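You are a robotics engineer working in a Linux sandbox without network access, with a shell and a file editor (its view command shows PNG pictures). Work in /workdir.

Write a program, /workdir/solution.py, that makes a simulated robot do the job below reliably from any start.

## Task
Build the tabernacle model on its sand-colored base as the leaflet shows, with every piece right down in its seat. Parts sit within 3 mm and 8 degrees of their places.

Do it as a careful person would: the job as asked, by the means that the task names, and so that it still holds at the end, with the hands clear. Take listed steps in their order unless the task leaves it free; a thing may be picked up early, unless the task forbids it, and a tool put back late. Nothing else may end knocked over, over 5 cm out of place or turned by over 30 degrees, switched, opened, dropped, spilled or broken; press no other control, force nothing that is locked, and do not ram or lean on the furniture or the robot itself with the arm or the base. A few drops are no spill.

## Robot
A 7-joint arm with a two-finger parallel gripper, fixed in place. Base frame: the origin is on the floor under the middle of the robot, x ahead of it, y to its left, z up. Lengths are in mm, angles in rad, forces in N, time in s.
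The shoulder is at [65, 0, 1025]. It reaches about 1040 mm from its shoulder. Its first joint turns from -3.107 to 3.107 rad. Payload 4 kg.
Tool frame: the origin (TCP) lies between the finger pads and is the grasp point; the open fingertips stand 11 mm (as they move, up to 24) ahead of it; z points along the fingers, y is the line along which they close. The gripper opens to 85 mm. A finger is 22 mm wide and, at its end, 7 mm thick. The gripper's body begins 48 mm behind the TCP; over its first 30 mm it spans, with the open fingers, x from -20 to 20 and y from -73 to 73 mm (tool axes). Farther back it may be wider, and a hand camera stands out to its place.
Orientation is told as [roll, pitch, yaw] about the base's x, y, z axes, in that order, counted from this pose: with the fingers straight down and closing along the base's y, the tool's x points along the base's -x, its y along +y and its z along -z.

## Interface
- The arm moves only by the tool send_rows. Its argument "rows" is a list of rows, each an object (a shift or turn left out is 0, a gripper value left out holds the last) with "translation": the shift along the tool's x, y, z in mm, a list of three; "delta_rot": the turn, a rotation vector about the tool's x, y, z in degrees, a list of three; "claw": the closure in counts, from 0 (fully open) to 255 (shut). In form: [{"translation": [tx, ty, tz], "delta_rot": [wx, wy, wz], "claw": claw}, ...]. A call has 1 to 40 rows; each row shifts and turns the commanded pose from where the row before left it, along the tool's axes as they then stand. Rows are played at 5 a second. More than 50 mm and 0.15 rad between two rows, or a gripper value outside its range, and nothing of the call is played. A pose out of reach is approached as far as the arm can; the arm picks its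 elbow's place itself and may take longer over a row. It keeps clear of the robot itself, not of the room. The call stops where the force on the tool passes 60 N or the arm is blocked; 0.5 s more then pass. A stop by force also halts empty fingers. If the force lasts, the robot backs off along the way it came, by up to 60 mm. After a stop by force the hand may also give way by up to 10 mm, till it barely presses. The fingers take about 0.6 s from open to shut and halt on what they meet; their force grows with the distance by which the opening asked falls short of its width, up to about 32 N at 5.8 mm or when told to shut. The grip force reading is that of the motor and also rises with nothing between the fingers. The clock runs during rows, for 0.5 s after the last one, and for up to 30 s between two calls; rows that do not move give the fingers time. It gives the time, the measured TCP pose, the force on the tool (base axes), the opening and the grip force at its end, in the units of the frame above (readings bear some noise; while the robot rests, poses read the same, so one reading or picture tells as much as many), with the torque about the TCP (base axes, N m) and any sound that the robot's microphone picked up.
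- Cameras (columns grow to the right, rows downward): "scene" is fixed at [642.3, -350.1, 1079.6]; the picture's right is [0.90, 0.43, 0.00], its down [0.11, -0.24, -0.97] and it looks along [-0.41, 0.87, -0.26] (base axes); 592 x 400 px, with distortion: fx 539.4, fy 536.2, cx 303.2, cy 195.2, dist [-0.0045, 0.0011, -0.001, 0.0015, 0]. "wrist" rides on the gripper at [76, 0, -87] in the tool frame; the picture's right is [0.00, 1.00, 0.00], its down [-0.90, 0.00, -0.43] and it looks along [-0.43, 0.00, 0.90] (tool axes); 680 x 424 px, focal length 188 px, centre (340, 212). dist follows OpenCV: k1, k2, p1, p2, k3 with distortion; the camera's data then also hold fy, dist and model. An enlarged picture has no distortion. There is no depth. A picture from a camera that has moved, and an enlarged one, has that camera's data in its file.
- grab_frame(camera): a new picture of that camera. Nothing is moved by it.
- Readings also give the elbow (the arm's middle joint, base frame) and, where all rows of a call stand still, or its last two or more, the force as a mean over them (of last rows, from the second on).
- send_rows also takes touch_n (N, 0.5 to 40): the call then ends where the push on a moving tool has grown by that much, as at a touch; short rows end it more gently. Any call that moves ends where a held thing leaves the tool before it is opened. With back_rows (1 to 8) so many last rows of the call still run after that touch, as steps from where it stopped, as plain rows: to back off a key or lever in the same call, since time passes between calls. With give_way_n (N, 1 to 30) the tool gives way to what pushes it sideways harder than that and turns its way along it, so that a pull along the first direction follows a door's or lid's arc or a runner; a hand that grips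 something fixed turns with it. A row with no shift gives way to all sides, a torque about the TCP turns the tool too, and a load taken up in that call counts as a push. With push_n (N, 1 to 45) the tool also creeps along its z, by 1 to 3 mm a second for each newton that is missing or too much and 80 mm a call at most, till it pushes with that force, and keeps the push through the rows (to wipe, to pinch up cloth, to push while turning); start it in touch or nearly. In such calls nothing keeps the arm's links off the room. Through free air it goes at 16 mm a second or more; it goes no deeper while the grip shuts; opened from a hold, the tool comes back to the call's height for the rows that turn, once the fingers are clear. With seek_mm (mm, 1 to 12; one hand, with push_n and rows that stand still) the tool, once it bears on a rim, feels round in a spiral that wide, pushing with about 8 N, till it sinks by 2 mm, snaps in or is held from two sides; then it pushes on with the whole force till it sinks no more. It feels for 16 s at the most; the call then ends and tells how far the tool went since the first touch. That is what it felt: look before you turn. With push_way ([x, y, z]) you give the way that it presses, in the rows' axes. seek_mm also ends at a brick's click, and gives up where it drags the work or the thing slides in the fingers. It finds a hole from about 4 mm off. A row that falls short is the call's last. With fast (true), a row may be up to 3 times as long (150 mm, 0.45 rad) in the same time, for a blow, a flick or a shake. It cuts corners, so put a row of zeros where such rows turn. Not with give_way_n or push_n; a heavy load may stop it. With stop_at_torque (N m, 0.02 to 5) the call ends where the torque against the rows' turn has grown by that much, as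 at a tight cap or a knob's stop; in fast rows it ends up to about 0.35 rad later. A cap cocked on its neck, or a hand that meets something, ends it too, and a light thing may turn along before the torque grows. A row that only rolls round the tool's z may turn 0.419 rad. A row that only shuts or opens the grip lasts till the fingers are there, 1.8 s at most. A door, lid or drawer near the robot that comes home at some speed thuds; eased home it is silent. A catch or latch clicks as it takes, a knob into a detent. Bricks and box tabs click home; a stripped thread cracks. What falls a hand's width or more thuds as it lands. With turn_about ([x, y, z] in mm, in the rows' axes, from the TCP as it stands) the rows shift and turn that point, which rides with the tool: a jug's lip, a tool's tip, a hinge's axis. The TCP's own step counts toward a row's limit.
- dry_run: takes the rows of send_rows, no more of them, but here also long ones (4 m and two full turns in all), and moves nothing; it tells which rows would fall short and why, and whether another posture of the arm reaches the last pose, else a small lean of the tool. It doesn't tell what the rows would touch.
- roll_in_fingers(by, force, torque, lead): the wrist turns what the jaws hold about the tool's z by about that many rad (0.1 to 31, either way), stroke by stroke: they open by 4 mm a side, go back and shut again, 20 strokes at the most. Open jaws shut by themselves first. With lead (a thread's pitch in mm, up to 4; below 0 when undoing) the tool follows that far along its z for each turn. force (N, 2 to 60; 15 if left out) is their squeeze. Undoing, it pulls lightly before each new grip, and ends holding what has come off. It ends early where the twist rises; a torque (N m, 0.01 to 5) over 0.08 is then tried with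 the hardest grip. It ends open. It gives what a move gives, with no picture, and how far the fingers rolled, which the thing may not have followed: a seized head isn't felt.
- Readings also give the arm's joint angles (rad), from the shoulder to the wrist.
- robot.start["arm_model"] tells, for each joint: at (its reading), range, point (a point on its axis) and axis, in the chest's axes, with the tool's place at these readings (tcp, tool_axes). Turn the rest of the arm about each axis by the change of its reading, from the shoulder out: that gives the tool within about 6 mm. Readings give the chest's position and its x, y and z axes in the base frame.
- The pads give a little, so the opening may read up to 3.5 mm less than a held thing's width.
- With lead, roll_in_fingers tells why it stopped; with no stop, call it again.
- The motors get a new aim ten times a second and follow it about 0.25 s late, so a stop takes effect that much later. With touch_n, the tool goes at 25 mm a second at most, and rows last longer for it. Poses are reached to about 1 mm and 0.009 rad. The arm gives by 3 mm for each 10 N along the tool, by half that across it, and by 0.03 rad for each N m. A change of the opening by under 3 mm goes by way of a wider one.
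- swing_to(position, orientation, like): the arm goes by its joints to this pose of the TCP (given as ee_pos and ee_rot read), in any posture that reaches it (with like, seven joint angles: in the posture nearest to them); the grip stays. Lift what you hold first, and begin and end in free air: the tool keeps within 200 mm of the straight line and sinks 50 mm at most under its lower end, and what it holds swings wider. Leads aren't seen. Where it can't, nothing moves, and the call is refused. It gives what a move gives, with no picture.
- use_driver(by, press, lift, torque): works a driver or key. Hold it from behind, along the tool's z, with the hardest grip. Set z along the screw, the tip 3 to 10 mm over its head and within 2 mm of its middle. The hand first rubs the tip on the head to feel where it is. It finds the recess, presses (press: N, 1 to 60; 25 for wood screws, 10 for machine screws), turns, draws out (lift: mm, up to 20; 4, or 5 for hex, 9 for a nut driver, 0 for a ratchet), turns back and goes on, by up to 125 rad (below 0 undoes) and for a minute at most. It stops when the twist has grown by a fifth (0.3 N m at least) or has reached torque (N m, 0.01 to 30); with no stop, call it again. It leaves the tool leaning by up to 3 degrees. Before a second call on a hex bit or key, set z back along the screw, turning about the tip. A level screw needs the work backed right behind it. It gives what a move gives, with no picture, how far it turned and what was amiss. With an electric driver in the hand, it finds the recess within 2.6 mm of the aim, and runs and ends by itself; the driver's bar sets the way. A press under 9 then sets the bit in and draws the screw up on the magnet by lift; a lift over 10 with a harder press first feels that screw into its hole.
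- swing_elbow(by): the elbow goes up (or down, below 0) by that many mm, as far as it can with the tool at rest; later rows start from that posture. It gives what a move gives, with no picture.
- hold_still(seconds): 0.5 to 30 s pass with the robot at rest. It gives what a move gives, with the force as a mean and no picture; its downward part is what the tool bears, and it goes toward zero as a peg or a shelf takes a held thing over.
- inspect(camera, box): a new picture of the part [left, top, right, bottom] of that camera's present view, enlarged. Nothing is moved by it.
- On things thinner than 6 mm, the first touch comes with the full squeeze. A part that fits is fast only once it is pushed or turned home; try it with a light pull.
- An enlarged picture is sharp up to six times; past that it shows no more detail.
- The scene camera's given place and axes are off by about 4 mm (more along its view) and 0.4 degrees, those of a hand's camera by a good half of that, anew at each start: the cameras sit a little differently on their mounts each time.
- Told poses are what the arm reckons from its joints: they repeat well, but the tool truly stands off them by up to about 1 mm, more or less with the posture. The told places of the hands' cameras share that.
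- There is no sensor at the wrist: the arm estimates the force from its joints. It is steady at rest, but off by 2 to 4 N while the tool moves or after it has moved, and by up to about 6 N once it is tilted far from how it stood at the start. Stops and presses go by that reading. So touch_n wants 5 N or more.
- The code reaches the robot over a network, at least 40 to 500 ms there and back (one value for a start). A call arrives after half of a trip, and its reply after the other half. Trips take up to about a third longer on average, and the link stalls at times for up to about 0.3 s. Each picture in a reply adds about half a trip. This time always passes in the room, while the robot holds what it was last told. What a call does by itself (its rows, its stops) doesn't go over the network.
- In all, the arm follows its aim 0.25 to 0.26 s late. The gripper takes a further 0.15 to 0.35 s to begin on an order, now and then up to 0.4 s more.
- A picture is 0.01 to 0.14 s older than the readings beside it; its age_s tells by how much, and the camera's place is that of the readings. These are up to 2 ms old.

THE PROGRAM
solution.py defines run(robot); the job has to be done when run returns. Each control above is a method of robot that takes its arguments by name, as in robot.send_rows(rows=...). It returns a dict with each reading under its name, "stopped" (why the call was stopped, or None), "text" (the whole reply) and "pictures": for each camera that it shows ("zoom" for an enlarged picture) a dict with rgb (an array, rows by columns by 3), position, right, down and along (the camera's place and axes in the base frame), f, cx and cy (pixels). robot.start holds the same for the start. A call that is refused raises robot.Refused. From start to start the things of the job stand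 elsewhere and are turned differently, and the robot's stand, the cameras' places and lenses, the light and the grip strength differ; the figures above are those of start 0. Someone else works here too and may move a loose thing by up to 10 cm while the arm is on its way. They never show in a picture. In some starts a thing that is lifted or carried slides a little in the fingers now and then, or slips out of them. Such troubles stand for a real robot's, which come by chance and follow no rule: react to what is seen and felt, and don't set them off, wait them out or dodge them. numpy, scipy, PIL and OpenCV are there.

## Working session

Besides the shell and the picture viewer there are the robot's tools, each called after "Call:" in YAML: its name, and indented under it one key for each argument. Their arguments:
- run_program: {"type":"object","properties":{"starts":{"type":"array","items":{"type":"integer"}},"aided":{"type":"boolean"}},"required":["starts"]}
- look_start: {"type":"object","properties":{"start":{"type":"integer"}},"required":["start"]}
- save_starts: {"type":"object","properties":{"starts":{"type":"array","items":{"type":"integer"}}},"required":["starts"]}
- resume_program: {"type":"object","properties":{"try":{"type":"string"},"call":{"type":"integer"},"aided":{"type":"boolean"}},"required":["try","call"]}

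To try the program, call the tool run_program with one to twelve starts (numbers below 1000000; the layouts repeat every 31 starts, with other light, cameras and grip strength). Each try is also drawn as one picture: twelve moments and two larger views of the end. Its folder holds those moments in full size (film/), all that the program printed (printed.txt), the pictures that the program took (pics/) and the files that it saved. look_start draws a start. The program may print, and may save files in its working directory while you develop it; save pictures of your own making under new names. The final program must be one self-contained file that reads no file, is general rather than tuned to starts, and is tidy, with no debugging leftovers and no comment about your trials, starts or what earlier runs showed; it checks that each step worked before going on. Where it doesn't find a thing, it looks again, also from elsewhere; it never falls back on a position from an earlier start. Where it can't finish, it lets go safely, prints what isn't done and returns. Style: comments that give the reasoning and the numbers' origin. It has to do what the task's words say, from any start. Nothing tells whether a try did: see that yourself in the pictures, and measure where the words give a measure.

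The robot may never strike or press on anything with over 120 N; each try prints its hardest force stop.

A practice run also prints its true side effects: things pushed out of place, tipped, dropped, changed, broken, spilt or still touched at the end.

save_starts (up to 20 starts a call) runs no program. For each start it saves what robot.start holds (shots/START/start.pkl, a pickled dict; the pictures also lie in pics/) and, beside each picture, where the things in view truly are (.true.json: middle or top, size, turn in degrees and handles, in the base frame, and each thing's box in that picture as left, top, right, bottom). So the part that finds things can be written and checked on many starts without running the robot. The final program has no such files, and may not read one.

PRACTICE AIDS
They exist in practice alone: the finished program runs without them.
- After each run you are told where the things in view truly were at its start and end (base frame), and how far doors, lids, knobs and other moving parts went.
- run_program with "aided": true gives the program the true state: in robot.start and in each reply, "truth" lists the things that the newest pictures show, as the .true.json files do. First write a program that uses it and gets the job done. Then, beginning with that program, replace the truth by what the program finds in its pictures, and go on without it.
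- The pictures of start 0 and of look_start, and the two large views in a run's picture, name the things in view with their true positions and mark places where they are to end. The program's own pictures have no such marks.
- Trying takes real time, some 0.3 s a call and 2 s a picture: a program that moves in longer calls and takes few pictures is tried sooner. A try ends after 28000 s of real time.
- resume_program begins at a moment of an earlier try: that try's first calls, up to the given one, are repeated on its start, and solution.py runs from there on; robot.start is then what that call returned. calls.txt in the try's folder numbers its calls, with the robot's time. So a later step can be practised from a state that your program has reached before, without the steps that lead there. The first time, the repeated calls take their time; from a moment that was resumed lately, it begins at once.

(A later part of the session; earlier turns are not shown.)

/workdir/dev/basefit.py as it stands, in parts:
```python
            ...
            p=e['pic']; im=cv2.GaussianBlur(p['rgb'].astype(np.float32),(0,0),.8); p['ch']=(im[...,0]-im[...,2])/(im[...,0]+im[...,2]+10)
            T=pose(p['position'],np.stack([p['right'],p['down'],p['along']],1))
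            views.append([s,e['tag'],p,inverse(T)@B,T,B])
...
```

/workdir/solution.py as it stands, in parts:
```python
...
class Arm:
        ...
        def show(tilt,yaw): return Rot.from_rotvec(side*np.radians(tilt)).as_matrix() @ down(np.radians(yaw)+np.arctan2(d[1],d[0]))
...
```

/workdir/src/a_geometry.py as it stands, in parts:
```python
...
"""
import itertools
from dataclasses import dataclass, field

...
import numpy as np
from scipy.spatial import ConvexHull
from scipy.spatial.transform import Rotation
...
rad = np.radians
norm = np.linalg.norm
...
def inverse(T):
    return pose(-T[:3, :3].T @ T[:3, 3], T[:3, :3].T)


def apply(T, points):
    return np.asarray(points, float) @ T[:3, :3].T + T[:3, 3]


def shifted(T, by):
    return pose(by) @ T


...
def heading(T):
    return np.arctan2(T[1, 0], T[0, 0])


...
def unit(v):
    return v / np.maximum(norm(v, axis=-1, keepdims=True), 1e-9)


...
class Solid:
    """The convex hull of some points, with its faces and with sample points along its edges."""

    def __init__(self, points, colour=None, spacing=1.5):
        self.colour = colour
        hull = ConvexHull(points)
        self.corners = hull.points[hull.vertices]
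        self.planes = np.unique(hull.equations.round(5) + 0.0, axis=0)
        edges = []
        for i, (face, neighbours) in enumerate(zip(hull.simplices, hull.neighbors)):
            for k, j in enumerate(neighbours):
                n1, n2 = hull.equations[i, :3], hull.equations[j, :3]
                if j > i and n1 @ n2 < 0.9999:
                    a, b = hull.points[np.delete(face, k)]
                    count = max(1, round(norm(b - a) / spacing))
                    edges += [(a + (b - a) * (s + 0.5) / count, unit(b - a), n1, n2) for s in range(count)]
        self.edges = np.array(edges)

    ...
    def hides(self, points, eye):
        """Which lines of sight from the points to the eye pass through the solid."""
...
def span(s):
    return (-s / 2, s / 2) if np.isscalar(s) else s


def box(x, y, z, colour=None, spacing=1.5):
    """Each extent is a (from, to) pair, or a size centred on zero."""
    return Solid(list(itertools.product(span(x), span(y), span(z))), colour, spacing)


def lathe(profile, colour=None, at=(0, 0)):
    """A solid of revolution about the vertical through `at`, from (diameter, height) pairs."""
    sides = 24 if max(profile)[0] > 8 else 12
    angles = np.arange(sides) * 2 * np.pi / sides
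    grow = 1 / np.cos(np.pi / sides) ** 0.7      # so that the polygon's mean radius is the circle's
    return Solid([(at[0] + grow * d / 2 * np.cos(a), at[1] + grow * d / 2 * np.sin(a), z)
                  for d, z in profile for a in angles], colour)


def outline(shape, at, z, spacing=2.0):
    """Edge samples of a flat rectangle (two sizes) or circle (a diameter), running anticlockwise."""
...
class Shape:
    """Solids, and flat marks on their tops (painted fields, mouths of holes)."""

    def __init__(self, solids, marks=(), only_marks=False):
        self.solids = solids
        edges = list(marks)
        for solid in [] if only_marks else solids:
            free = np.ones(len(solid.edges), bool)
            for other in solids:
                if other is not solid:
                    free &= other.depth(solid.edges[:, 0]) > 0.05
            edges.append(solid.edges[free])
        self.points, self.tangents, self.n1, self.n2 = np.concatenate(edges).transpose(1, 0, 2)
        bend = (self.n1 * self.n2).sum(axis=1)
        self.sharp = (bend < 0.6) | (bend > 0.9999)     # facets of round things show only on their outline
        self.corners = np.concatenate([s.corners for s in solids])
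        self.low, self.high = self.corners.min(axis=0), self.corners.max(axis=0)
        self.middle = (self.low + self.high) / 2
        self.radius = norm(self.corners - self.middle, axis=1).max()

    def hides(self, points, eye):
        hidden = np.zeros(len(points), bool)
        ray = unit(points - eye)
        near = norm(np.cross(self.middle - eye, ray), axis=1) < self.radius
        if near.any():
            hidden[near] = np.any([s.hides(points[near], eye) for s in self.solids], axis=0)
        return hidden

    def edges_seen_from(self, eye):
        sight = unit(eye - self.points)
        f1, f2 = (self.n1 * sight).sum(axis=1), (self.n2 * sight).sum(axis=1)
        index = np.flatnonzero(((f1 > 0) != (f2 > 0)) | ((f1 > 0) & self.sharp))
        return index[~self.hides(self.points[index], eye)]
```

View /tmp/m.png

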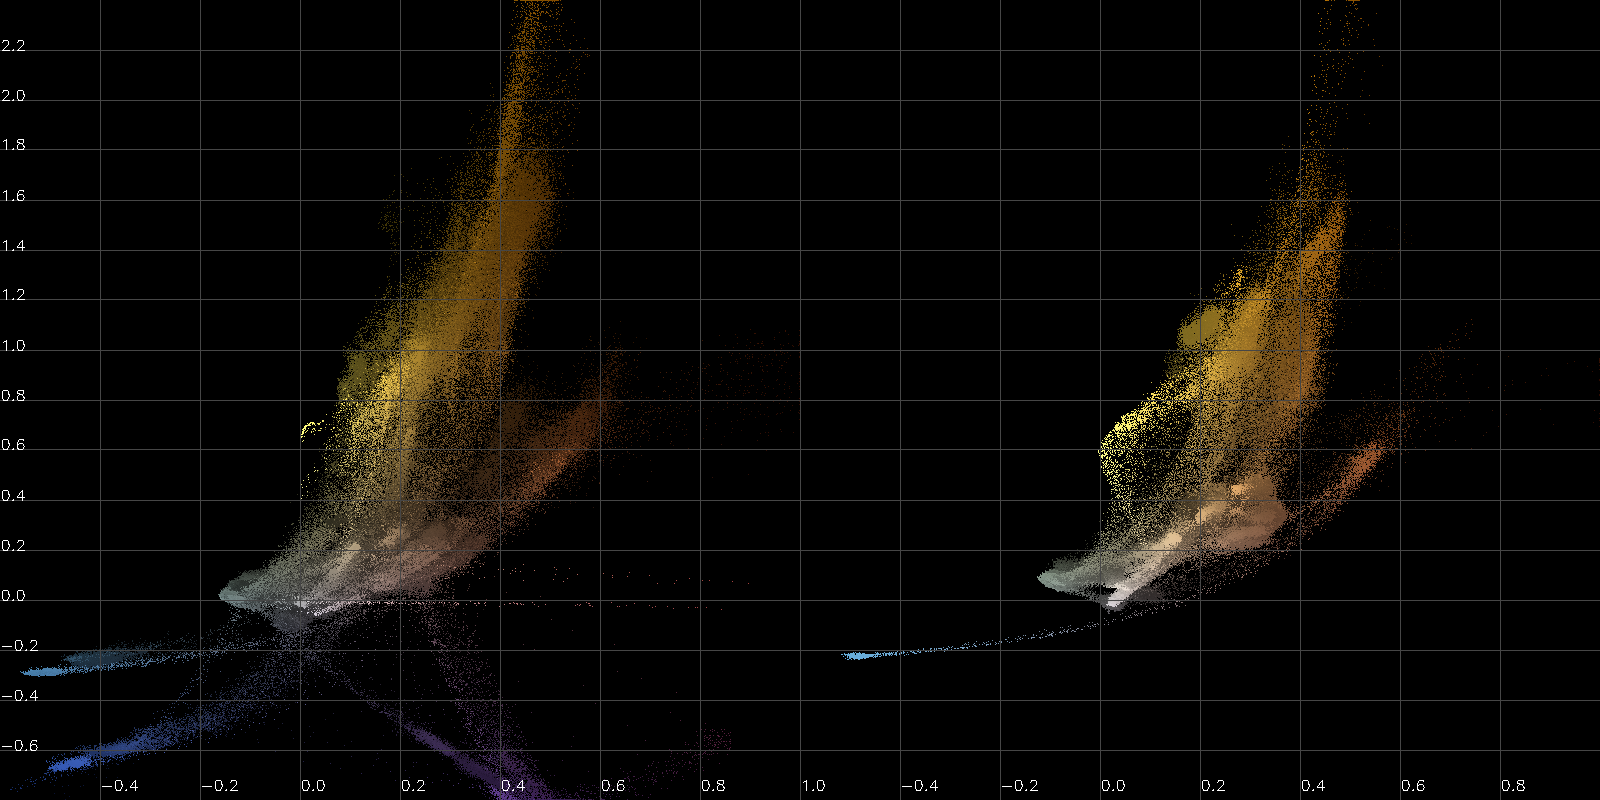

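```bash
cd /workdir; cat > /tmp/a.py <<'E'
import pickle,numpy as np,cv2,json
l=pickle.load(open('runs/006_start2/log.pkl','rb')); m=pickle.load(open('runs/007_start2/log.pkl','rb'))
ims=[l[i]['pic']['rgb'] for i in (1,2,5,9,10,13,14,17,21,29,30,25)]+[m[i]['pic']['rgb'] for i in (1,5,6,10)]
ims=[i[:400,100:500] for i in ims]
cv2.imwrite('/tmp/m.png',np.vstack([np.hstack(ims[k:k+4]) for k in (0,4,8,12)])[...,::-1])
E
python3 /tmp/a.py
```

```text
(no output)
```

View /tmp/m.png

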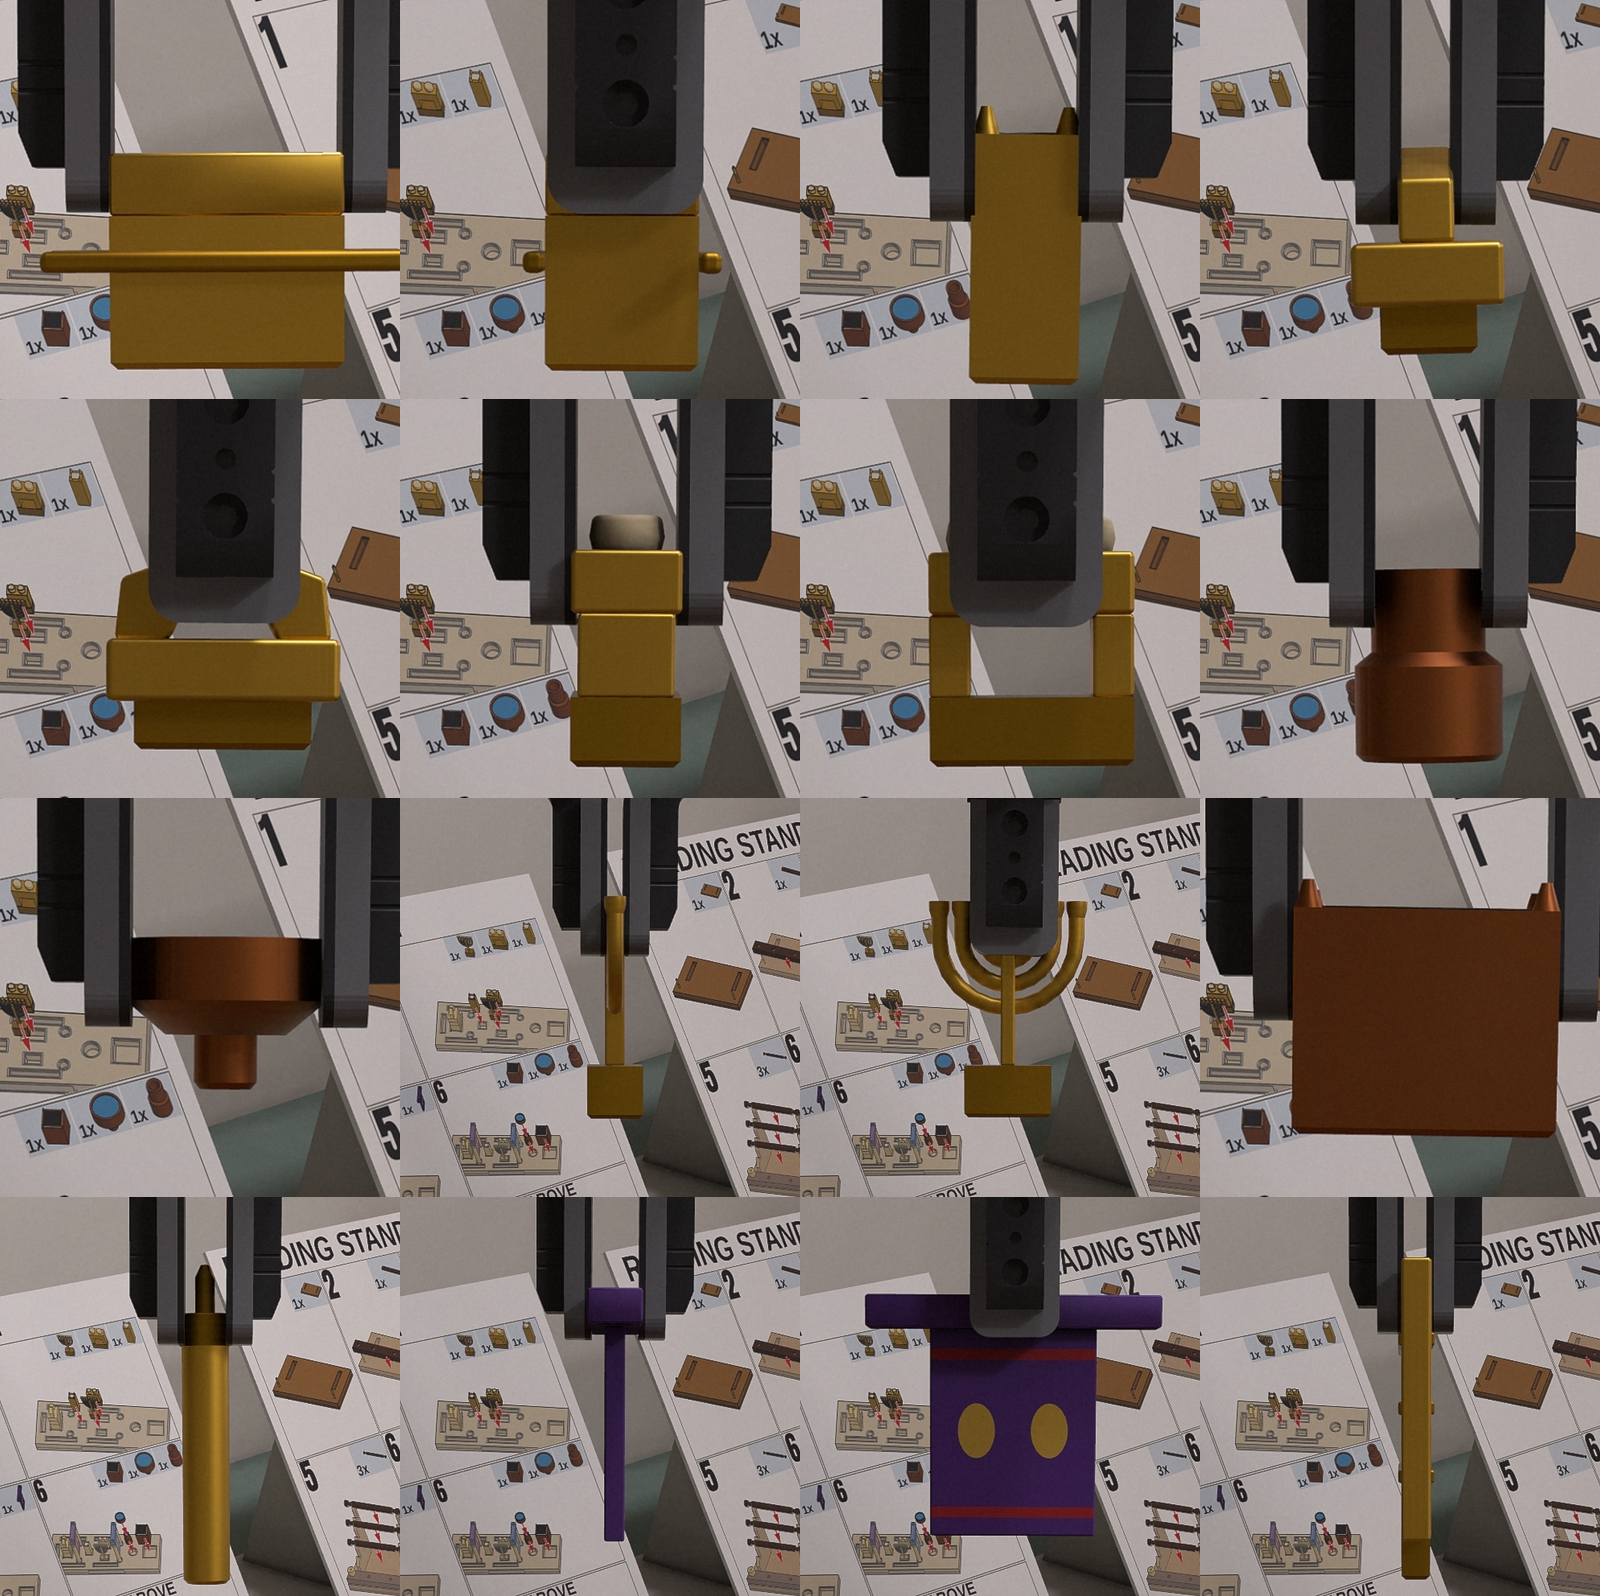

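```bash
cd /workdir; python3 - <<'E'
s=open('src/a_geometry.py').read()
s=s.replace('''    """Solids, and flat marks on their tops (painted fields, mouths of holes)."""

    def __init__(self, solids, marks=(), only_marks=False):
        self.solids = solids
        edges = list(marks)
        for solid in [] if only_marks else solids:''','''    """Solids, and flat marks on their tops (painted fields, mouths of holes, grooves)."""

    def __init__(self, colour, solids, marks=(), only_marks=False):
        self.colour, self.solids = colour, solids
        edges = list(marks)
        for solid in [] if only_marks else solids:''')
s=s.replace('''        self.sharp = (bend < 0.6) | (bend > 0.9999)     # facets of round things show only on their outline
''','''        # The facets of round things show only on their outline.
        self.sharp = (bend > 0.9999) | ((bend < 0.6) & (not only_marks))
''')
s=s.replace('''    def __init__(self, points, colour=None, spacing=1.5):
        self.colour = colour
''','''    def __init__(self, points, plain=True, spacing=1.5):
        self.plain = plain      # of the piece's main colour
''')
s=s.replace("def box(x, y, z, colour=None, spacing=1.5):","def box(x, y, z, plain=True, spacing=1.5):").replace("span(z))), colour, spacing)","span(z))), plain, spacing)")
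s=s.replace("def lathe(profile, colour=None, at=(0, 0)):","def lathe(profile, at=(0, 0), plain=True):").replace("for a in angles], colour)","for a in angles], plain)")
s=s.replace("import itertools\n","import functools\nimport itertools\n")
open('src/a_geometry.py','w').write(s)
E
cat > src/b_kit.py <<'E'

# -------------------------------------------------------------------------------------------------------- the kit
# Sizes are those of the kit's parts. A piece's origin is the middle of its underside, its x runs along its length.

@dataclass(eq=False)
class Kind:
    name: str
    shape: Shape
    turns: int              # in how many turns about the vertical it looks the same; 0 if it is round
    plunge: float           # how far it goes down into its seat
    grips: list             # (width, turn of the closing line from the piece's y in degrees, height of the fingertips)
    rest: float = 0.0       # height of its underside over the table where it is laid out
    slides: tuple = (0,)    # how far from its middle, along its length, it may be gripped


def both(*sizes):
    """Every choice of signs for these sizes."""
    return itertools.product(*[(s, -s) for s in sizes])


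def lampstand_solids():
    solids = [box(22, 14, (0, 13)), box(3.4, 4.5, (13, 50))]
    for radius in (5.8, 11.6, 17.4):
        path = [(radius, 50)] + [(radius * np.cos(a), 45.5 - radius * np.sin(a))
                                 for a in np.linspace(0, np.pi, 5 if radius < 8 else 9)] + [(-radius, 50)]
        rings = []
        for x, z in path:
            out = unit(np.array([x, 0, min(z - 45.5, 0)]))
            rings.append([(x, 0, z) + 2.1 * (np.cos(a) * out + np.sin(a) * Y) for a in np.arange(8) * np.pi / 4])
        solids += [Solid(a + b, spacing=3) for a, b in zip(rings, rings[1:])]
    return solids + [lathe([(4.8, 50), (5, 54)], (5.8 * i, 0)) for i in range(-3, 4)]


def wall_shape(length, planks):
    grooves = [((length * (i / planks - 0.5), y, 76), Y, Z, Z) for i in range(1, planks) for y in (-2, -1, 0, 1, 2)]
    return Shape('gold', [box(length, 6.7, (10, 76)), box(length - 28, 6.7, (0.5, 10))], [np.array(grooves)])


def curtain_shape(colour):
    return Shape(colour, [box(74, 13, (52, 60)), box(42, 5, (0, 52))], [outline(7, (x, 0), 60, 1) for x in (-29, 29)])


CHEST = Kind('ark chest', Shape(
    'gold', [box(34, 22, (0.5, 31))] + [box(54, (y - 1.4, y + 1.4), (14.1, 16.9)) for y in (-12.5, 12.5)],
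    [outline((28.7, 16.7), (0, 0), 31)]), 2, 10, [(22, 0, 19.5), (34, 90, 19.5)])
COVER = Kind('ark cover', Shape(
    'gold', [box(26, 14, (0.5, 7)), box(34, 22, (7, 15.5))] +
    [Solid([(s * x, y, z) for x, z in ((7.5, 15.5), (15.6, 15.5), (15, 24), (1.5, 30), (1.5, 27)) for y in (-4, 4)])
     for s in (-1, 1)]), 2, 7, [(8, 0, 17.5), (22, 0, 9), (34, 90, 9)])
LAMPSTAND = Kind('lampstand', Shape('gold', lampstand_solids()), 2, 10, [(4.8, 0, 32)])
TABLE = Kind('bread table', Shape(
    'gold', [box(30, 16, (0.5, 10)), box((9, 15), 14, (10, 22)), box((-15, -9), 14, (10, 22)), box(30, 16, (22, 31))] +
    [lathe([(10.4, 31), (11, 34.5), (9.5, 36)], (x, 0), plain=False) for x in (-7, 7)]),
    2, 10, [(16, 0, 15), (30, 90, 15)])
INCENSE = Kind('incense altar', Shape(
    'gold', [box(16, 16, (0.5, 36)), box(10, 10, (36, 36.2), plain=False)] +
    [lathe([(3.6, 36), (1.4, 40)], at) for at in both(6, 6)]), 4, 10, [(16, 0, 16)])
BRONZE = Kind('bronze altar', Shape(
    'copper', [box(38, 38, (0.5, 32)), box(32, 32, (32, 32.2), plain=False)] +
    [lathe([(4, 32), (1.6, 36)], at) for at in both(17, 17)]), 4, 10, [(38, 0, 14)])
FOOT = Kind('laver foot', Shape(
    'copper', [lathe([(20, 0), (22, 1), (22, 14), (17, 16)]), lathe([(17, 16), (16.4, 28)])],
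    [outline(11.5, (0, 0), 28, 1.5)]), 0, 10, [(16.5, 0, 17.5)])
BASIN = Kind('laver basin', Shape(
    'copper', [lathe([(9, 0.5), (9, 8)]), lathe([(18, 8), (30, 13), (30, 22)]),
               lathe([(26, 22), (26, 22.1)], plain=False)]), 0, 8, [(30, 0, 10.5)], rest=4)
PILLAR = Kind('pillar', Shape(
    'gold', [lathe([(10, 0), (12, 1), (12, 68)]), lathe([(5, 68), (5, 77), (2, 80)])]), 0, 10, [(12, 0, 44)], rest=6)
VEIL = Kind('veil', curtain_shape('purple'), 2, 12, [(13, 0, 42)], rest=6)
SCREEN = Kind('door screen', curtain_shape('blue'), 2, 12, [(13, 0, 42)], rest=6)
SHORT_WALL = Kind('short wall', wall_shape(78, 6), 2, 10, [(6.7, 0, 60)], rest=6, slides=(0, 10, -10))
LONG_WALL = Kind('long wall', wall_shape(100, 8), 2, 10, [(6.7, 0, 60)], rest=6,
                 slides=(0, 7, -7, 15, -15, 25, -25, 35, -35))
FURNITURE = [CHEST, COVER, LAMPSTAND, TABLE, INCENSE, BRONZE, FOOT, BASIN]


@dataclass(eq=False)
class Seat:
    kind: Kind
    place: tuple            # of the seated piece's origin, in the base's frame
    turn: float = 0         # degrees
    rim: object = None      # outer size of the pale rim round a seat in the base
    on: tuple = ()          # the seats of the pieces that carry this one

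    @property
    def pose(self):
        return pose(self.place, Z * rad(self.turn))


def leaflet_order():
    """The seats in the order of the leaflet's steps.

    The base's frame has its origin in the middle of the top, x towards the bronze altar. Its seats are 10 deep.
    """
    chest = Seat(CHEST, (-116, 0, -10), 90, (29.8, 41.6))
    pillars = [Seat(PILLAR, (x, y, -10), 0, 19.7) for x in (-82, 41) for y in (29, -29)]
    foot = Seat(FOOT, (81, 0, -10), 0, 29.7)
    return [chest, Seat(COVER, (-116, 0, 14), 90, on=(chest,)),
            Seat(LAMPSTAND, (-5, -21, -10), 0, (29.8, 21.8)), Seat(TABLE, (-5, 21, -10), 0, (37.8, 23.8)),
            Seat(INCENSE, (-53, 0, -10), 0, (23.8, 23.8)),
            *pillars,
            Seat(VEIL, (-82, 0, 6), 90, on=tuple(pillars[:2])), Seat(SCREEN, (41, 0, 6), 90, on=tuple(pillars[2:])),
            Seat(BRONZE, (134, 0, -10), 0, (45.8, 45.8)), foot, Seat(BASIN, (81, 0, 10), on=(foot,)),
            Seat(SHORT_WALL, (-148.5, 0, -10), 90, (14.6, 57.6)),
            *[Seat(LONG_WALL, (x, y, -10), 0, (79.8, 14.6)) for y in (46, -46) for x in (-103, -1)]]


BASE_HEIGHT = 18


def base_shape():
    """The marks run so that the sand colour is always on their left: round the top, and backwards round each rim."""
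    top = outline((330, 125), (0, 0), 0, 4)
    top[:, 3] = np.cross(top[:, 1], Z)
    rims = [outline(s.rim, s.place[:2], 0, 2.5) * [[1], [-1], [1], [1]] for s in leaflet_order() if s.rim]
    return Shape('sand', [box(330, 125, (-BASE_HEIGHT, 0))], [top] + rims, only_marks=True)


BASE = base_shape()


# ------------------------------------------------------------------------------------------------------- the hand
# In the tool's frame. The outline follows the gripper's stated sizes and its linkage as the cameras show it.

CAMERA_ON_TOOL = pose((75.8, 0, -86.4), np.column_stack([Y, unit(np.array([-.9028, 0, -.43])),
                                                         unit(np.array([-.43, 0, .9028]))]))
WRIST = Shape(None, [lathe([(76, -140), (76, -98), (60, -78)]), box((-55, -30), 44, (-135, -84), spacing=4),
                     box((60, 97), 30, (-135, -83), spacing=4), box((-45, 80), 92, (-160, -135), spacing=4)])


def fingertips(width):
    """How far the fingertips stand ahead of the TCP: they swing on 57 mm links, from 11 when open to 24 when shut."""
    return np.sqrt(57.15 ** 2 - (width / 2 - 4.9) ** 2) - 32


@functools.lru_cache(None)
def fingers(width):
    inner, tip = width / 2, fingertips(width)
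    knuckle = 64 + width / 8
    solids = [box(40, 76, (-98, -48), spacing=4)]
    for s in (-1, 1):
        pad = [(x, tip - back) for x, back in ((6, 0), (9.5, 1.5), (11, 5), (11, 37.5)) for x in (x, -x)]
        back = ((6.5, 6.5), (11, 6.5), (13, 11), (13, 26), (17, 38), (6.5, 38))
        link = ((inner + 1, tip - 44, 19), (inner + 3, tip - 37.5, 14), (inner + 18, tip - 34, 14),
                (inner + 31, tip - 43, 14), (knuckle, -66, 14), (knuckle, -95, 14), (8, -95, 19.5), (8, -58, 19.5))
        solids += [Solid([(x, s * y, z) for x, z in pad for y in (inner, inner + 6.6)], spacing=2),
                   Solid([(x, s * (inner + y), tip - b) for y, b in back for x in (-7.5, 7.5)], spacing=2),
                   Solid([(x, s * y, z) for y, z, half in link for x in (-half, half)], spacing=3)]
    return Shape(None, solids)

E
cat > src/c_vision.py <<'E'

# --------------------------------------------------------------------------------------------------------- seeing

# Colours are told by a = ln(red / green) and b = ln(green / blue), which shade leaves alone. Each rule gives how far
# a pixel lies inside that colour's region, once the colour cast is taken out so that the table top reads TABLE_HUE.
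TABLE_HUE = np.array([-0.125, 0.04])
COLOURS = {
    'table': lambda a, b: 0.085 - np.hypot(a - TABLE_HUE[0], 0.8 * (b - TABLE_HUE[1])),
    'sand': lambda a, b: 0.11 - np.hypot(a - 0.16, 0.9 * (b - 0.28)),
    'gold': lambda a, b: np.minimum(b - a - 0.26, b - 0.42) / 2,
    'copper': lambda a, b: np.minimum(np.minimum(a - 0.3, 0.8 * a + b - 0.66), 1.5 * a + 0.1 - b) / 1.5,
    'purple': lambda a, b: np.minimum(a - 0.05, -b - 0.28) / 1.5,
    'blue': lambda a, b: np.minimum(-a - 0.08, -b - 0.36) / 1.5,
    'water': lambda a, b: np.minimum(-a - 0.27, 0.15 - abs(b + 0.25)),
}


@dataclass
class Lens:
    """What is learnt about the hand camera: how it really sits on its mount, and its colour cast."""
    mount: np.ndarray = field(default_factory=pose)
    cast: np.ndarray = field(default_factory=lambda: np.zeros(2))


@dataclass
class View:
    """A picture, the pose of its camera (x right, y down, z ahead), and the things that may hide what is sought."""
    rgb: np.ndarray
    f: float
    centre: np.ndarray
    told: np.ndarray
    lens: Lens
    width: float = None     # the gripper's opening, if it is the hand camera's

    @classmethod
    def of(cls, picture, lens, width=None):
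        axes = Rotation.from_matrix(np.column_stack([picture[k] for k in ('right', 'down', 'along')])).as_matrix()
        rgb = cv2.GaussianBlur(np.asarray(picture['rgb'], np.float32), (0, 0), 0.7)
        return cls(rgb, picture['f'], np.array([picture['cx'], picture['cy']]) - 0.5,
                   pose(picture['position'], axes), lens, width)

    @property
    def camera(self):
        return self.told @ self.lens.mount

    @property
    def tool(self):
        return self.told @ inverse(CAMERA_ON_TOOL)

    @property
    def hand(self):
        return [] if self.width is None else [(fingers(round(self.width)), self.tool)]

    def pixels(self, points):
        local = apply(inverse(self.camera), points)
        return self.centre + self.f * local[..., :2] / np.maximum(local[..., 2:], 1)

    def scale(self, point):
        """Pixels to the mm at this point."""
        return self.f / max(apply(inverse(self.camera), point)[2], 1)

    def at_height(self, pixels, z):
        rays = (np.asarray(pixels) - self.centre) / self.f @ self.camera[:3, :2].T + self.camera[:3, 2]
        return self.camera[:3, 3] + rays * (z - self.camera[2, 3]) / np.minimum(rays[..., 2:], -1e-3)

    def shows(self, pixels, margin=0):
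        return np.all((pixels >= margin) & (pixels <= np.array(self.rgb.shape[1::-1]) - 1 - margin), axis=-1)

    def patch(self, point, radius, scale):
        """The part of the picture round a point, at no more than `scale` pixels to the mm."""
        k = min(1.0, scale / self.scale(point))
        rgb = cv2.resize(self.rgb, None, fx=k, fy=k, interpolation=cv2.INTER_AREA)
        corners = (self.pixels(point + np.array(list(both(radius, radius, radius))) * 0.8) + 0.5) * k - 0.5
        size = np.array(rgb.shape[1::-1])
        low = np.clip(corners.min(axis=0), 0, size - 4).astype(int)
        high = np.clip(corners.max(axis=0), low + 4, size).astype(int)
        return View(rgb[low[1]:high[1], low[0]:high[0]], self.f * k, (self.centre + 0.5) * k - 0.5 - low,
                    self.told, self.lens, self.width)

    @functools.cached_property
    def hues(self):
        log = np.log(cv2.GaussianBlur(self.rgb, (0, 0), 0.6) + 5)
        return log[..., 0] - log[..., 1], log[..., 1] - log[..., 2]

    def colour(self, name):
        """For each pixel, from 0 to 1, whether it has this colour."""
        inside = COLOURS[name](*[hue - np.float32(cast) for hue, cast in zip(self.hues, self.lens.cast)])
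        return np.clip(0.5 + inside / 0.06, 0, 1) * (self.rgb.max(axis=2) > 22)

    @functools.cached_property
    def tones(self):
        """Brightness and two hues, weighted so that a step of like size is equally telling in each."""
        r, g, b = cv2.split(np.log(self.rgb + 25))
        return cv2.merge([(r + g + b) / 3, 1.5 * (r - g), g - b])

    def draw(self, things, plain=False):
        """The mask of these (shape, pose) pairs; with plain, of the parts that show their main colour."""
        mask = np.zeros(self.rgb.shape[:2], np.uint8)
        to_camera = inverse(self.camera)
        for shape, T in things:
            C = to_camera @ T
            upside_seen = inverse(C)[2, 3] > shape.high[2]
            for solid in sorted(shape.solids, key=lambda s: s.plain != upside_seen):
                local = apply(C, solid.corners)
                if local[:, 2].max() > 5:
                    uv = self.centre + self.f * local[:, :2] / np.maximum(local[:, 2:], 5)
                    hull = cv2.convexHull(np.clip(uv * 8, -1e5, 1e5).astype(np.int32))
                    cv2.fillConvexPoly(mask, hull, int(solid.plain or not plain), cv2.LINE_8, 3)
        return mask

    def edges(self, shape, T, others=()):
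        """Points and directions of the shape's edges that this picture should show."""
        eye = self.camera[:3, 3]
        index = shape.edges_seen_from(apply(inverse(T), eye))
        points = apply(T, shape.points[index])
        keep = self.shows(self.pixels(points), 3)
        for other, place in [*self.hand, *others]:
            back = inverse(place)
            keep[keep] = ~other.hides(apply(back, points[keep]), apply(back, eye))
        return shape.points[index[keep]], shape.tangents[index[keep]]


def sample(image, pixels):
    pixels = np.asarray(pixels, np.float32)
    return cv2.remap(image, pixels[..., 0], pixels[..., 1], cv2.INTER_LINEAR, borderMode=cv2.BORDER_REPLICATE)


def grown(mask, pixels):
    return cv2.dilate(mask, cv2.getStructuringElement(cv2.MORPH_ELLIPSE, (2 * pixels + 1,) * 2))


def across(view, points, tangents):
    """The pixels of edge points, and the direction in the picture that is to the edge's left, seen from above."""
    uv = view.pixels(points)
    along = unit(view.pixels(points + 0.2 * tangents) - uv)
    return uv, along[..., ::-1] * (1, -1)


def edge_strength(view, colour, pixels, normals):
    """From 0 to 1, how clearly the picture has an edge of a thing of this colour across these normals."""
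    step = sample(view.tones, pixels + normals) - sample(view.tones, pixels - normals)
    if colour == 'sand':        # always warmer on the left; brightness says nothing, as the rims may glare
        size = np.maximum(step[..., 1] + step[..., 2], 0)
        return size / (size + 0.12)
    size = norm(step, axis=-1)
    return size / (size + 0.15) * (0.15 + 0.85 * sample(grown(view.colour(colour), 3), pixels))


@dataclass
class Fit:
    pose: np.ndarray
    support: float = 0.0    # the share of the expected edge points that the picture bears out
    count: int = 0          # how many were expected


def refine(view, shape, T, slack, others=(), frame=None, reaches=(2, 1.3, 0.9, 0.7), expected=None):
    """Moves a shape until its edges lie on the picture's.

    slack is how far it may be off the expected pose (one sigma): three shifts in mm and three turns in degrees, along
    the axes of `frame` (by default those of the room, through the shape's origin). Edges are sought within each of
    the reaches (mm) in turn.
    """
    expected = T if expected is None else expected
    frame = pose(expected[:3, 3]) if frame is None else frame
    stiffness = np.diag(1 / np.maximum(np.r_[slack[:3], rad(slack[3:])], 1e-5) ** 2)
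    scale = view.scale(apply(T, shape.middle))
    fit = Fit(T)
    for turn, reach in enumerate(reaches):
        if turn % 2 == 0:
            own_points, own_tangents = view.edges(shape, fit.pose, others)
        if len(own_points) < 12:
            return Fit(T)
        points = apply(fit.pose, own_points)
        uv, normals = across(view, points, own_tangents @ fit.pose[:3, :3].T)
        sweep = max(reach * scale, 2)
        steps = np.arange(-np.ceil(sweep) - 1, np.ceil(sweep) + 1.1, 0.5)
        strength = edge_strength(view, shape.colour, uv[:, None] + steps[:, None] * normals[:, None], normals[:, None])
        before, here, after = strength[:, :-2], strength[:, 1:-1], strength[:, 2:]
        peaks = here * ((here >= before) & (here > after))
        best = np.arange(len(uv)), (peaks * np.exp(-0.5 * (steps[1:-1] / sweep) ** 2)).argmax(axis=1)
        curve = np.minimum(before[best] - 2 * here[best] + after[best], -1e-6)
        offset = steps[1:-1][best[1]] + np.clip(0.25 * (before[best] - after[best]) / curve, -0.3, 0.3)
        found, trust = uv + offset[:, None] * normals, np.clip((peaks[best] - 0.2) / 0.3, 0, 1)
        for _ in range(4):
            points = apply(fit.pose, own_points)
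            local = apply(inverse(view.camera), points)
            miss = ((found - view.pixels(points)) * normals).sum(axis=1) * local[:, 2] / view.f
            pull = np.c_[normals, -(normals * local[:, :2]).sum(axis=1) / local[:, 2]] @ view.camera[:3, :3].T
            pull = pull @ frame[:3, :3]
            rates = np.c_[pull, np.cross(apply(inverse(frame), points), pull)]
            # Neighbouring points err together, so each counts as if good to 0.5 mm only.
            weight = trust / (1 + (miss / (0.35 * sweep / scale)) ** 2) / 0.5 ** 2
            moved = inverse(frame) @ fit.pose @ inverse(expected) @ frame
            so_far = np.r_[moved[:3, 3], cv2.Rodrigues(moved[:3, :3])[0].ravel()]
            step = np.linalg.solve(rates.T * weight @ rates + stiffness, rates.T * weight @ miss - stiffness @ so_far)
            fit.pose = frame @ pose(step[:3], step[3:]) @ inverse(frame) @ fit.pose
        fit.support = float(np.mean(trust * np.exp(-0.5 * (miss / max(0.4, 0.8 / scale)) ** 2)))
        fit.count = len(uv)
    return fit


def own_colour(view, shape):
    return view.colour(shape.colour).astype(np.float32)


def overlap(view, shape, T, others=()):
    """How well the shape's colour fills its outline and stops there: intersection over union, within 4 mm."""
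    middle = apply(T, shape.middle)
    patch = view.patch(middle, shape.radius + 8, 2)
    have, want = own_colour(patch, shape), patch.draw([(shape, T)], plain=True)
    near = grown(patch.draw([(shape, T)]), max(2, round(4 * patch.scale(middle))))
    near = near * (1 - grown(patch.draw([*patch.hand, *others]), 1))
    return float((near * have * want).sum() / max((near * np.maximum(have, want)).sum(), 0.4 * want.sum(), 1))


def slide_search(view, shape, seeds, reach, others=()):
    """Slides each seed pose level, by up to `reach`, to where its outline best covers the shape's colour.

    Gives (score, pose) pairs, best first.
    """
    middle = apply(seeds[0], shape.middle)
    patch = view.patch(middle, 1.15 * shape.radius + 1.3 * reach + 8, 1.3)
    scale = patch.scale(middle)
    pad = max(2, round(reach * scale))
    seen = 1 - grown(patch.draw([*patch.hand, *others]), 1).astype(np.float32)
    seen, have = np.pad(seen, pad), np.pad(own_colour(patch, shape) * seen, pad)
    results = []
    for T in seeds:
        want = patch.draw([(shape, T)], plain=True)
        near = grown(patch.draw([(shape, T)]), max(2, round(4 * scale)))
        u, v, w, h = cv2.boundingRect(near)
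        if want.sum() < 12:
            continue
        window = np.s_[v:v + h + 2 * pad, u:u + w + 2 * pad]
        common, coloured, area = (cv2.matchTemplate(a[window], b[v:v + h, u:u + w].astype(np.float32), cv2.TM_CCORR)
                                  for a, b in ((have, want), (have, near), (seen, want)))
        _, score, _, at = cv2.minMaxLoc(common / np.maximum(area + coloured - common, 0.6 * want.sum()))
        middle = apply(T, shape.middle)
        by = patch.at_height(patch.pixels(middle) + np.array(at) - pad, middle[2]) - middle
        results.append((score, shifted(T, by)))
    return sorted(results, key=lambda r: -r[0])


def edge_search(view, shape, poses, others=()):
    """Scores poses that lie near the first by the edges under them, coarsely. Gives the scores."""
    middle = apply(poses[0], shape.middle)
    patch = view.patch(middle, shape.radius + 40, 1.5)
    points, tangents = patch.edges(shape, poses[0], others)
    if len(points) < 12:
        return np.zeros(len(poses))
    pick = np.linspace(0, len(points) - 1, min(len(points), 240)).astype(int)
    poses = np.array(poses)
    turned = poses[:, :3, :3].transpose(0, 2, 1)
    uv, normals = across(patch, points[pick] @ turned + poses[:, None, :3, 3], tangents[pick] @ turned)
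    return (edge_strength(patch, shape.colour, uv, normals) * patch.shows(uv)).mean(axis=1)


def nudges(T, frame, *axes):
    """T moved by every combination of (axis, values): axes 0 to 2 shift in mm, 3 to 5 turn in degrees. T comes first."""
    poses = [T]
    for values in itertools.product(*[values for _, values in axes]):
        move = np.zeros(6)
        move[[axis for axis, _ in axes]] = values
        poses.append(frame @ pose(move[:3], rad(move[3:])) @ inverse(frame) @ T)
    return poses


def spot_base(view, table_z):
    """Seeks the base anywhere in a wide picture, in a map of the table's plane. Gives (score, pose) pairs."""
    cell, half = 3.0, 380
    origin = np.r_[view.at_height(view.centre, table_z)[:2].clip(-600, 600) - half * cell, table_z + BASE_HEIGHT]
    ground = origin + cell * np.dstack([*np.meshgrid(*[np.arange(2 * half)] * 2), np.zeros((2 * half,) * 2)])
    uv = view.pixels(ground)
    seen = view.shows(uv) * sample(1 - grown(view.draw(view.hand), 3).astype(np.float32), uv)
    sand, table = (np.float32(sample(np.float32(view.colour(c)), uv) * seen) for c in ('sand', 'table'))
    if sand.sum() < 300:
        return []
    results = []
    for yaw in rad(np.arange(0, 180, 4)):
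        local = cell * np.dstack(np.meshgrid(*[np.arange(-66, 67)] * 2)) @ pose(turn=Z * yaw)[:2, :2]
        out = (abs(local) - (165, 62.5)).max(axis=2)
        inside, around = (np.float32(m / m.sum()) for m in (out < 0, (out > 3) & (out < 20)))
        score = cv2.matchTemplate(sand - table, inside, cv2.TM_CCORR) + \
            cv2.matchTemplate(table - sand, around, cv2.TM_CCORR) / 2
        _, top, _, at = cv2.minMaxLoc(score)
        results.append((top, pose(origin + cell * np.array([at[0] + 66, at[1] + 66, 0]), Z * yaw)))
    return sorted(results, key=lambda r: -r[0])


def fit_base(view, T, reach, others=(), slack=(5, 5, 3, 1, 1, 3), either_way=False):
    """Fits the base's rims and outline, from a pose that may be `reach` mm off."""
    fits = []
    for start in [T, T @ pose(turn=Z * np.pi)] if either_way else [T]:
        if reach > 3:
            shifts = np.arange(-reach, reach + 1, 1.5)
            poses = nudges(start, start, (0, shifts), (1, shifts), (5, np.arange(-2, 3) * reach / 12))
            start = poses[edge_search(view, BASE, poses, others).argmax()]
        fits.append(refine(view, BASE, start, slack, others, reaches=(3, 2.2, 1.5, 1, 0.7, 0.6)))
    return max(fits, key=lambda fit: fit.support)


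def calibrate(sightings, lens):
    """Finds how the camera sits on its mount from views of the base, which has to come out at one level place in all.

    sightings are (view, pose of the base as fitted in it). Gives the base's pose and the worst disagreement in mm.
    """
    marks = np.array(list(both(120, 50, 0)))[::2]
    seen = [(view.told, apply(inverse(view.camera) @ T, marks)) for view, T in sightings]
    first = sightings[0][1]

    def unpack(x):
        return pose(x[:3], x[3:6]), pose(first[:3, 3] + x[6:9], Z * (heading(first) + x[9]))

    def misses(x):
        mount, base = unpack(x)
        return np.array([apply(told @ mount, local) - apply(base, marks) for told, local in seen])

    # The arm's poses are good to about 0.5 mm; the mount is stated as good to about 2.5 mm and 0.25 degrees.
    x = least_squares(lambda x: np.r_[misses(x).ravel() / (0.5 * np.sqrt(len(marks))), x[:3] / 2.5, x[3:6] / rad(0.25)],
                      np.zeros(10), x_scale=[1, 1, 1, .005, .005, .005, 1, 1, 1, .005]).x
    lens.mount, base = unpack(x)
    return base, norm(misses(x).mean(axis=1), axis=1).max()


def learn_cast(view, lens):
    """Takes the colour cast from the table top, the only large blue-green thing."""
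    a, b = view.hues
    table = (a < -0.03) & (a > -0.25) & (abs(b - TABLE_HUE[1]) < 0.12) & (view.rgb[..., 1] > 60)
    if table.sum() > 3000:
        lens.cast = np.array([np.median(a[table]), np.median(b[table])]) - TABLE_HUE

E
sed -i 's/^from scipy.spatial import ConvexHull/from scipy.optimize import least_squares\nfrom scipy.spatial import ConvexHull/' src/a_geometry.py
cat > dev/load.py <<'E'
import glob,pickle,time,sys,json
src=''.join(open(f).read() for f in sorted(glob.glob('/workdir/src/[a-y]_*.py')))
open('/tmp/sol.py','w').write(src); sys.path.insert(0,'/tmp')
import sol
from sol import *
np.set_printoptions(suppress=True,precision=2,linewidth=170)
def overlay(view,things,others=(),k=1,col=(255,0,0),im=None):
    if im is None: im=cv2.resize(view.rgb.clip(0,255).astype(np.uint8),None,fx=k,fy=k,interpolation=cv2.INTER_CUBIC)
    for sh,T in things:
        p,_=view.edges(sh,T,others)
        for u in view.pixels(apply(T,p)): 
            u=(u+.5)*k-.5; cv2.circle(im,(int(round(u[0])),int(round(u[1]))),0 if k<2 else 1,col,-1)
    return im
def mont(ims,nc=3,f='/tmp/m.png'):
    h=max(i.shape[0] for i in ims); w=max(i.shape[1] for i in ims)
    W=np.zeros((h*((len(ims)+nc-1)//nc),w*nc,3),np.uint8)
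    for j,i in enumerate(ims): W[j//nc*h:j//nc*h+i.shape[0],j%nc*w:j%nc*w+i.shape[1]]=i
    cv2.imwrite(f,W[...,::-1])
def label(im,t):
    im=np.ascontiguousarray(im); cv2.putText(im,t,(3,14),0,.45,(0,0,0),3); cv2.putText(im,t,(3,14),0,.45,(255,255,255),1); return im
def six(T): return np.r_[T[:3,3],np.degrees(cv2.Rodrigues(T[:3,:3].copy())[0].ravel())]
E
cat > dev/t_base.py <<'E'
from load import *
for s in range(20):
    st=pickle.load(open(f'/workdir/shots/{s}/start.pkl','rb'))
    tr=json.load(open(glob.glob(f'/workdir/shots/{s}/pics/*scene.true.json')[0])); tr=tr if isinstance(tr,list) else tr.get('things',tr)
    b=[t for t in tr if t['name']=='tabernacle base'][0]
    out=[]
    for c in ('scene','wrist'):
        lens=Lens(); v=View.of(st['pictures'][c],lens,85 if c=='wrist' else None); learn_cast(v,lens); t=time.time()
        r=spot_base(v,740)
        if r: out.append(f"{c} {r[0][0]:.2f} {r[0][1][:2,3]-b['centre'][:2]} {(np.degrees(heading(r[0][1]))-b['yaw']+90)%180-90:.0f} t{time.time()-t:.1f}")
    print(s,out)
E
cd dev; python3 t_base.py
```

```text
0 ['scene 1.02 [ 17.63 -48.  ] -1 t1.3', 'wrist 0.79 [-522.05 -409.61] -49 t1.3']
1 ['scene 1.18 [ 10.61 -17.28] 1 t1.2', 'wrist 0.83 [-14.58  -4.54] 1 t1.2']
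2 ['scene 1.08 [-25.41  -6.22] -2 t1.2', 'wrist 1.08 [-2.66 -1.25] -2 t1.2']
3 ['scene 1.12 [ 15.52 -45.  ] -1 t1.2', 'wrist 0.56 [-225.31 -533.82] -25 t1.2']
4 ['scene 1.12 [ -2.38 -19.23] 2 t1.6', 'wrist 1.22 [ 1.18 -6.11] -2 t1.1']
5 ['scene 1.19 [ 2.74 -9.65] 0 t1.3', 'wrist 0.84 [-6.63  1.64] 0 t1.3']
6 ['scene 1.16 [ 3.48 -5.  ] 0 t1.3', 'wrist 1.06 [-8.72 -2.28] 0 t1.4']
7 ['scene 0.98 [-3.44  2.  ] -2 t1.3', 'wrist 0.54 [-238.19 -436.  ] -2 t1.2']
8 ['scene 0.86 [-5. -2.] 1 t1.2', 'wrist 1.12 [-3.88 -4.11] 1 t1.2']
9 ['scene 0.93 [ 87.   -81.36] 2 t1.7', 'wrist 0.98 [-10.53  -1.27] 2 t1.6']
10 ['scene 1.15 [ 19.31 -22.  ] 2 t1.1', 'wrist 0.84 [-9.39  3.34] 2 t1.1']
11 ['scene 0.78 [ 80.69 -82.  ] -5 t1.2', 'wrist 1.10 [-4.3  -4.56] -1 t1.2']
12 ['scene 1.07 [  9.46 -11.  ] 1 t1.3', 'wrist 1.03 [-2.67  2.14] 1 t1.1']
13 ['scene 1.17 [  5.16 -20.  ] 2 t1.5', 'wrist 1.07 [-7.2  -1.42] 2 t1.6']
14 ['scene 1.15 [ 15.12 -45.  ] 0 t2.2', 'wrist 1.06 [-4.76 -1.55] 0 t2.0']
15 ['scene 1.16 [-0.09 -1.8 ] -1 t1.5', 'wrist 1.13 [-3.69 -5.52] -1 t1.1']
16 ['scene 1.10 [ 15.71 -20.  ] 2 t2.1', 'wrist 0.62 [-121.1  -387.66] 2 t1.4']
17 ['scene 1.11 [-7.72  2.  ] 2 t1.7', 'wrist 0.99 [-3.51 -4.33] 2 t1.6']
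18 ['scene 1.06 [ 16.85 -37.  ] 0 t2.2', 'wrist 1.23 [-4.   -3.51] 0 t1.4']
19 ['scene 1.04 [12.02 -4.  ] 0 t1.1', 'wrist 1.22 [-0.87 -2.78] 0 t1.4']
```

```bash
cd /workdir; sed -i 's|cv2.matchTemplate(table - sand, around, cv2.TM_CCORR) / 2|cv2.matchTemplate(table - sand, around, cv2.TM_CCORR)|' src/c_vision.py; cat > dev/t_cal.py <<'E'
from load import *
ims=[]; out={}
for s in (2,5,7,9,14,17):
    l=pickle.load(open(f'/workdir/runs/008_start{s}/log.pkl','rb')); lens=Lens()
    b=[t for t in l[0]['truth'] if t['name']=='tabernacle base'][0]
    V={e['tag']:View.of(e['pic'],lens,e['w']) for e in l}
    learn_cast(V['wide'],lens); t=time.time()
    sc,T=spot_base(V['wide'],740)[0]; t1=time.time()
    f=fit_base(V['cal1'],T,12,either_way=True,slack=(10,10,15,1,1,4)); print(s,'spot',round(sc,2),round(t1-t,1),'fit',round(f.support,2),f.count,round(time.time()-t1,1))
    sight=[(V['cal1'],f.pose)]; T=f.pose
    for k in ('cal0','cal2','cal3','cal4'):
        f=fit_base(V[k],T,15,slack=(10,10,10,1.5,1.5,3)); sight.append((V[k],f.pose)); print('  ',k,round(f.support,2),f.count,six(f.pose))
        if s==7: ims.append(overlay(V[k],[(BASE,f.pose)]))
    B,err=calibrate(sight,lens); print('  mount',six(lens.mount),'base',B[:3,3]-b['centre'],np.degrees(heading(B))-b['yaw'],'err',err)
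    out[s]=(lens.mount,lens.cast,B)
pickle.dump(out,open('/workdir/dev/cal.pkl','wb'))
mont(ims,2)
E
cd dev; python3 t_cal.py
```

```text
2 spot 1.57 1.3 fit 0.95 905 0.4
   cal0 0.88 702 [281.15 478.39 762.54   0.11   0.01 -46.26]
   cal2 0.9 840 [290.44 475.7  762.68   0.09  -0.11 -46.32]
   cal3 0.91 897 [287.15 481.7  762.24  -0.1    0.04 -46.29]
   cal4 0.94 905 [285.32 480.21 763.27  -0.01   0.07 -46.29]
  mount [ 2.23  1.96  5.03 -0.03  0.05  0.01] base [0.74 0.11 9.57] -0.2818692668985534 err 0.4807531889484853
5 spot 1.64 1.3 fit 0.91 987 0.4
   cal0 0.9 722 [444.71 341.75 756.18  -0.1   -0.28 -47.8 ]
   cal2 0.92 831 [445.25 341.09 756.85   0.13  -0.26 -47.87]
   cal3 0.93 986 [445.16 342.01 755.79  -0.22   0.09 -47.79]
   cal4 0.94 905 [445.01 343.24 755.96  -0.14   0.11 -47.66]
  mount [ 0.19  1.17 -0.8   0.07  0.05 -0.18] base [-0.16 -1.26  8.34] 0.3817455804540373 err 1.049238532541462
7 spot 1.58 1.3 fit 0.88 987 0.4
   cal0 0.87 726 [542.17 496.41 756.53   0.62  -0.48 -42.38]
   cal2 0.87 823 [540.67 500.71 756.12  -0.19   0.11 -42.43]
   cal3 0.91 987 [539.25 498.13 755.6   -0.43  -0.31 -42.41]
   cal4 0.93 905 [540.04 498.53 755.12  -0.29  -0.33 -42.57]
  mount [ 2.47 -0.51 -2.    0.16 -0.31 -0.15] base [-0.55 -0.44  8.6 ] -0.40874147271259176 err 0.3701856839762085
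9 spot 1.62 1.4 fit 0.91 987 0.4
   cal0 0.88 711 [393.8  497.72 757.51   0.16  -0.11 -41.78]
   cal2 0.89 845 [397.57 497.38 757.63   0.19   0.06 -41.83]
   cal3 0.93 945 [395.82 499.64 756.9   -0.21   0.24 -41.78]
   cal4 0.95 905 [395.7  499.62 757.71  -0.09   0.18 -41.75]
  mount [0.75 1.76 0.62 0.08 0.1  0.08] base [-0.35  0.66  8.42] 0.18021211657457314 err 0.3412244970733348
14 spot 1.65 1.3 fit 0.92 987 0.4
   cal0 0.89 720 [435.67 425.43 755.76   0.1    0.11 -51.59]
   cal2 0.91 853 [438.61 426.69 756.47   0.13  -0.28 -51.62]
   cal3 0.93 959 [436.39 427.23 756.02   0.14   0.26 -51.6 ]
   cal4 0.94 905 [437.29 427.75 755.93   0.16   0.09 -51.53]
  mount [ 0.63  0.62 -1.37 -0.09  0.17  0.16] base [0.19 0.01 8.46] 0.33099036119551783 err 0.4304118004633742
17 spot 1.48 1.3 fit 0.93 987 0.4
   cal0 0.91 734 [372.21 531.8  754.12   0.05  -0.34 -45.71]
   cal2 0.91 825 [367.37 538.06 754.13   0.16   0.14 -45.72]
   cal3 0.95 987 [366.94 532.7  753.73  -0.36   0.08 -45.72]
   cal4 0.95 905 [368.29 533.92 752.15  -0.24   0.08 -45.7 ]
  mount [ 0.53 -1.36 -3.86  0.22 -0.03 -0.03] base [-0.1  -0.    7.69] 0.2967317738324553 err 0.4916781706340452
```

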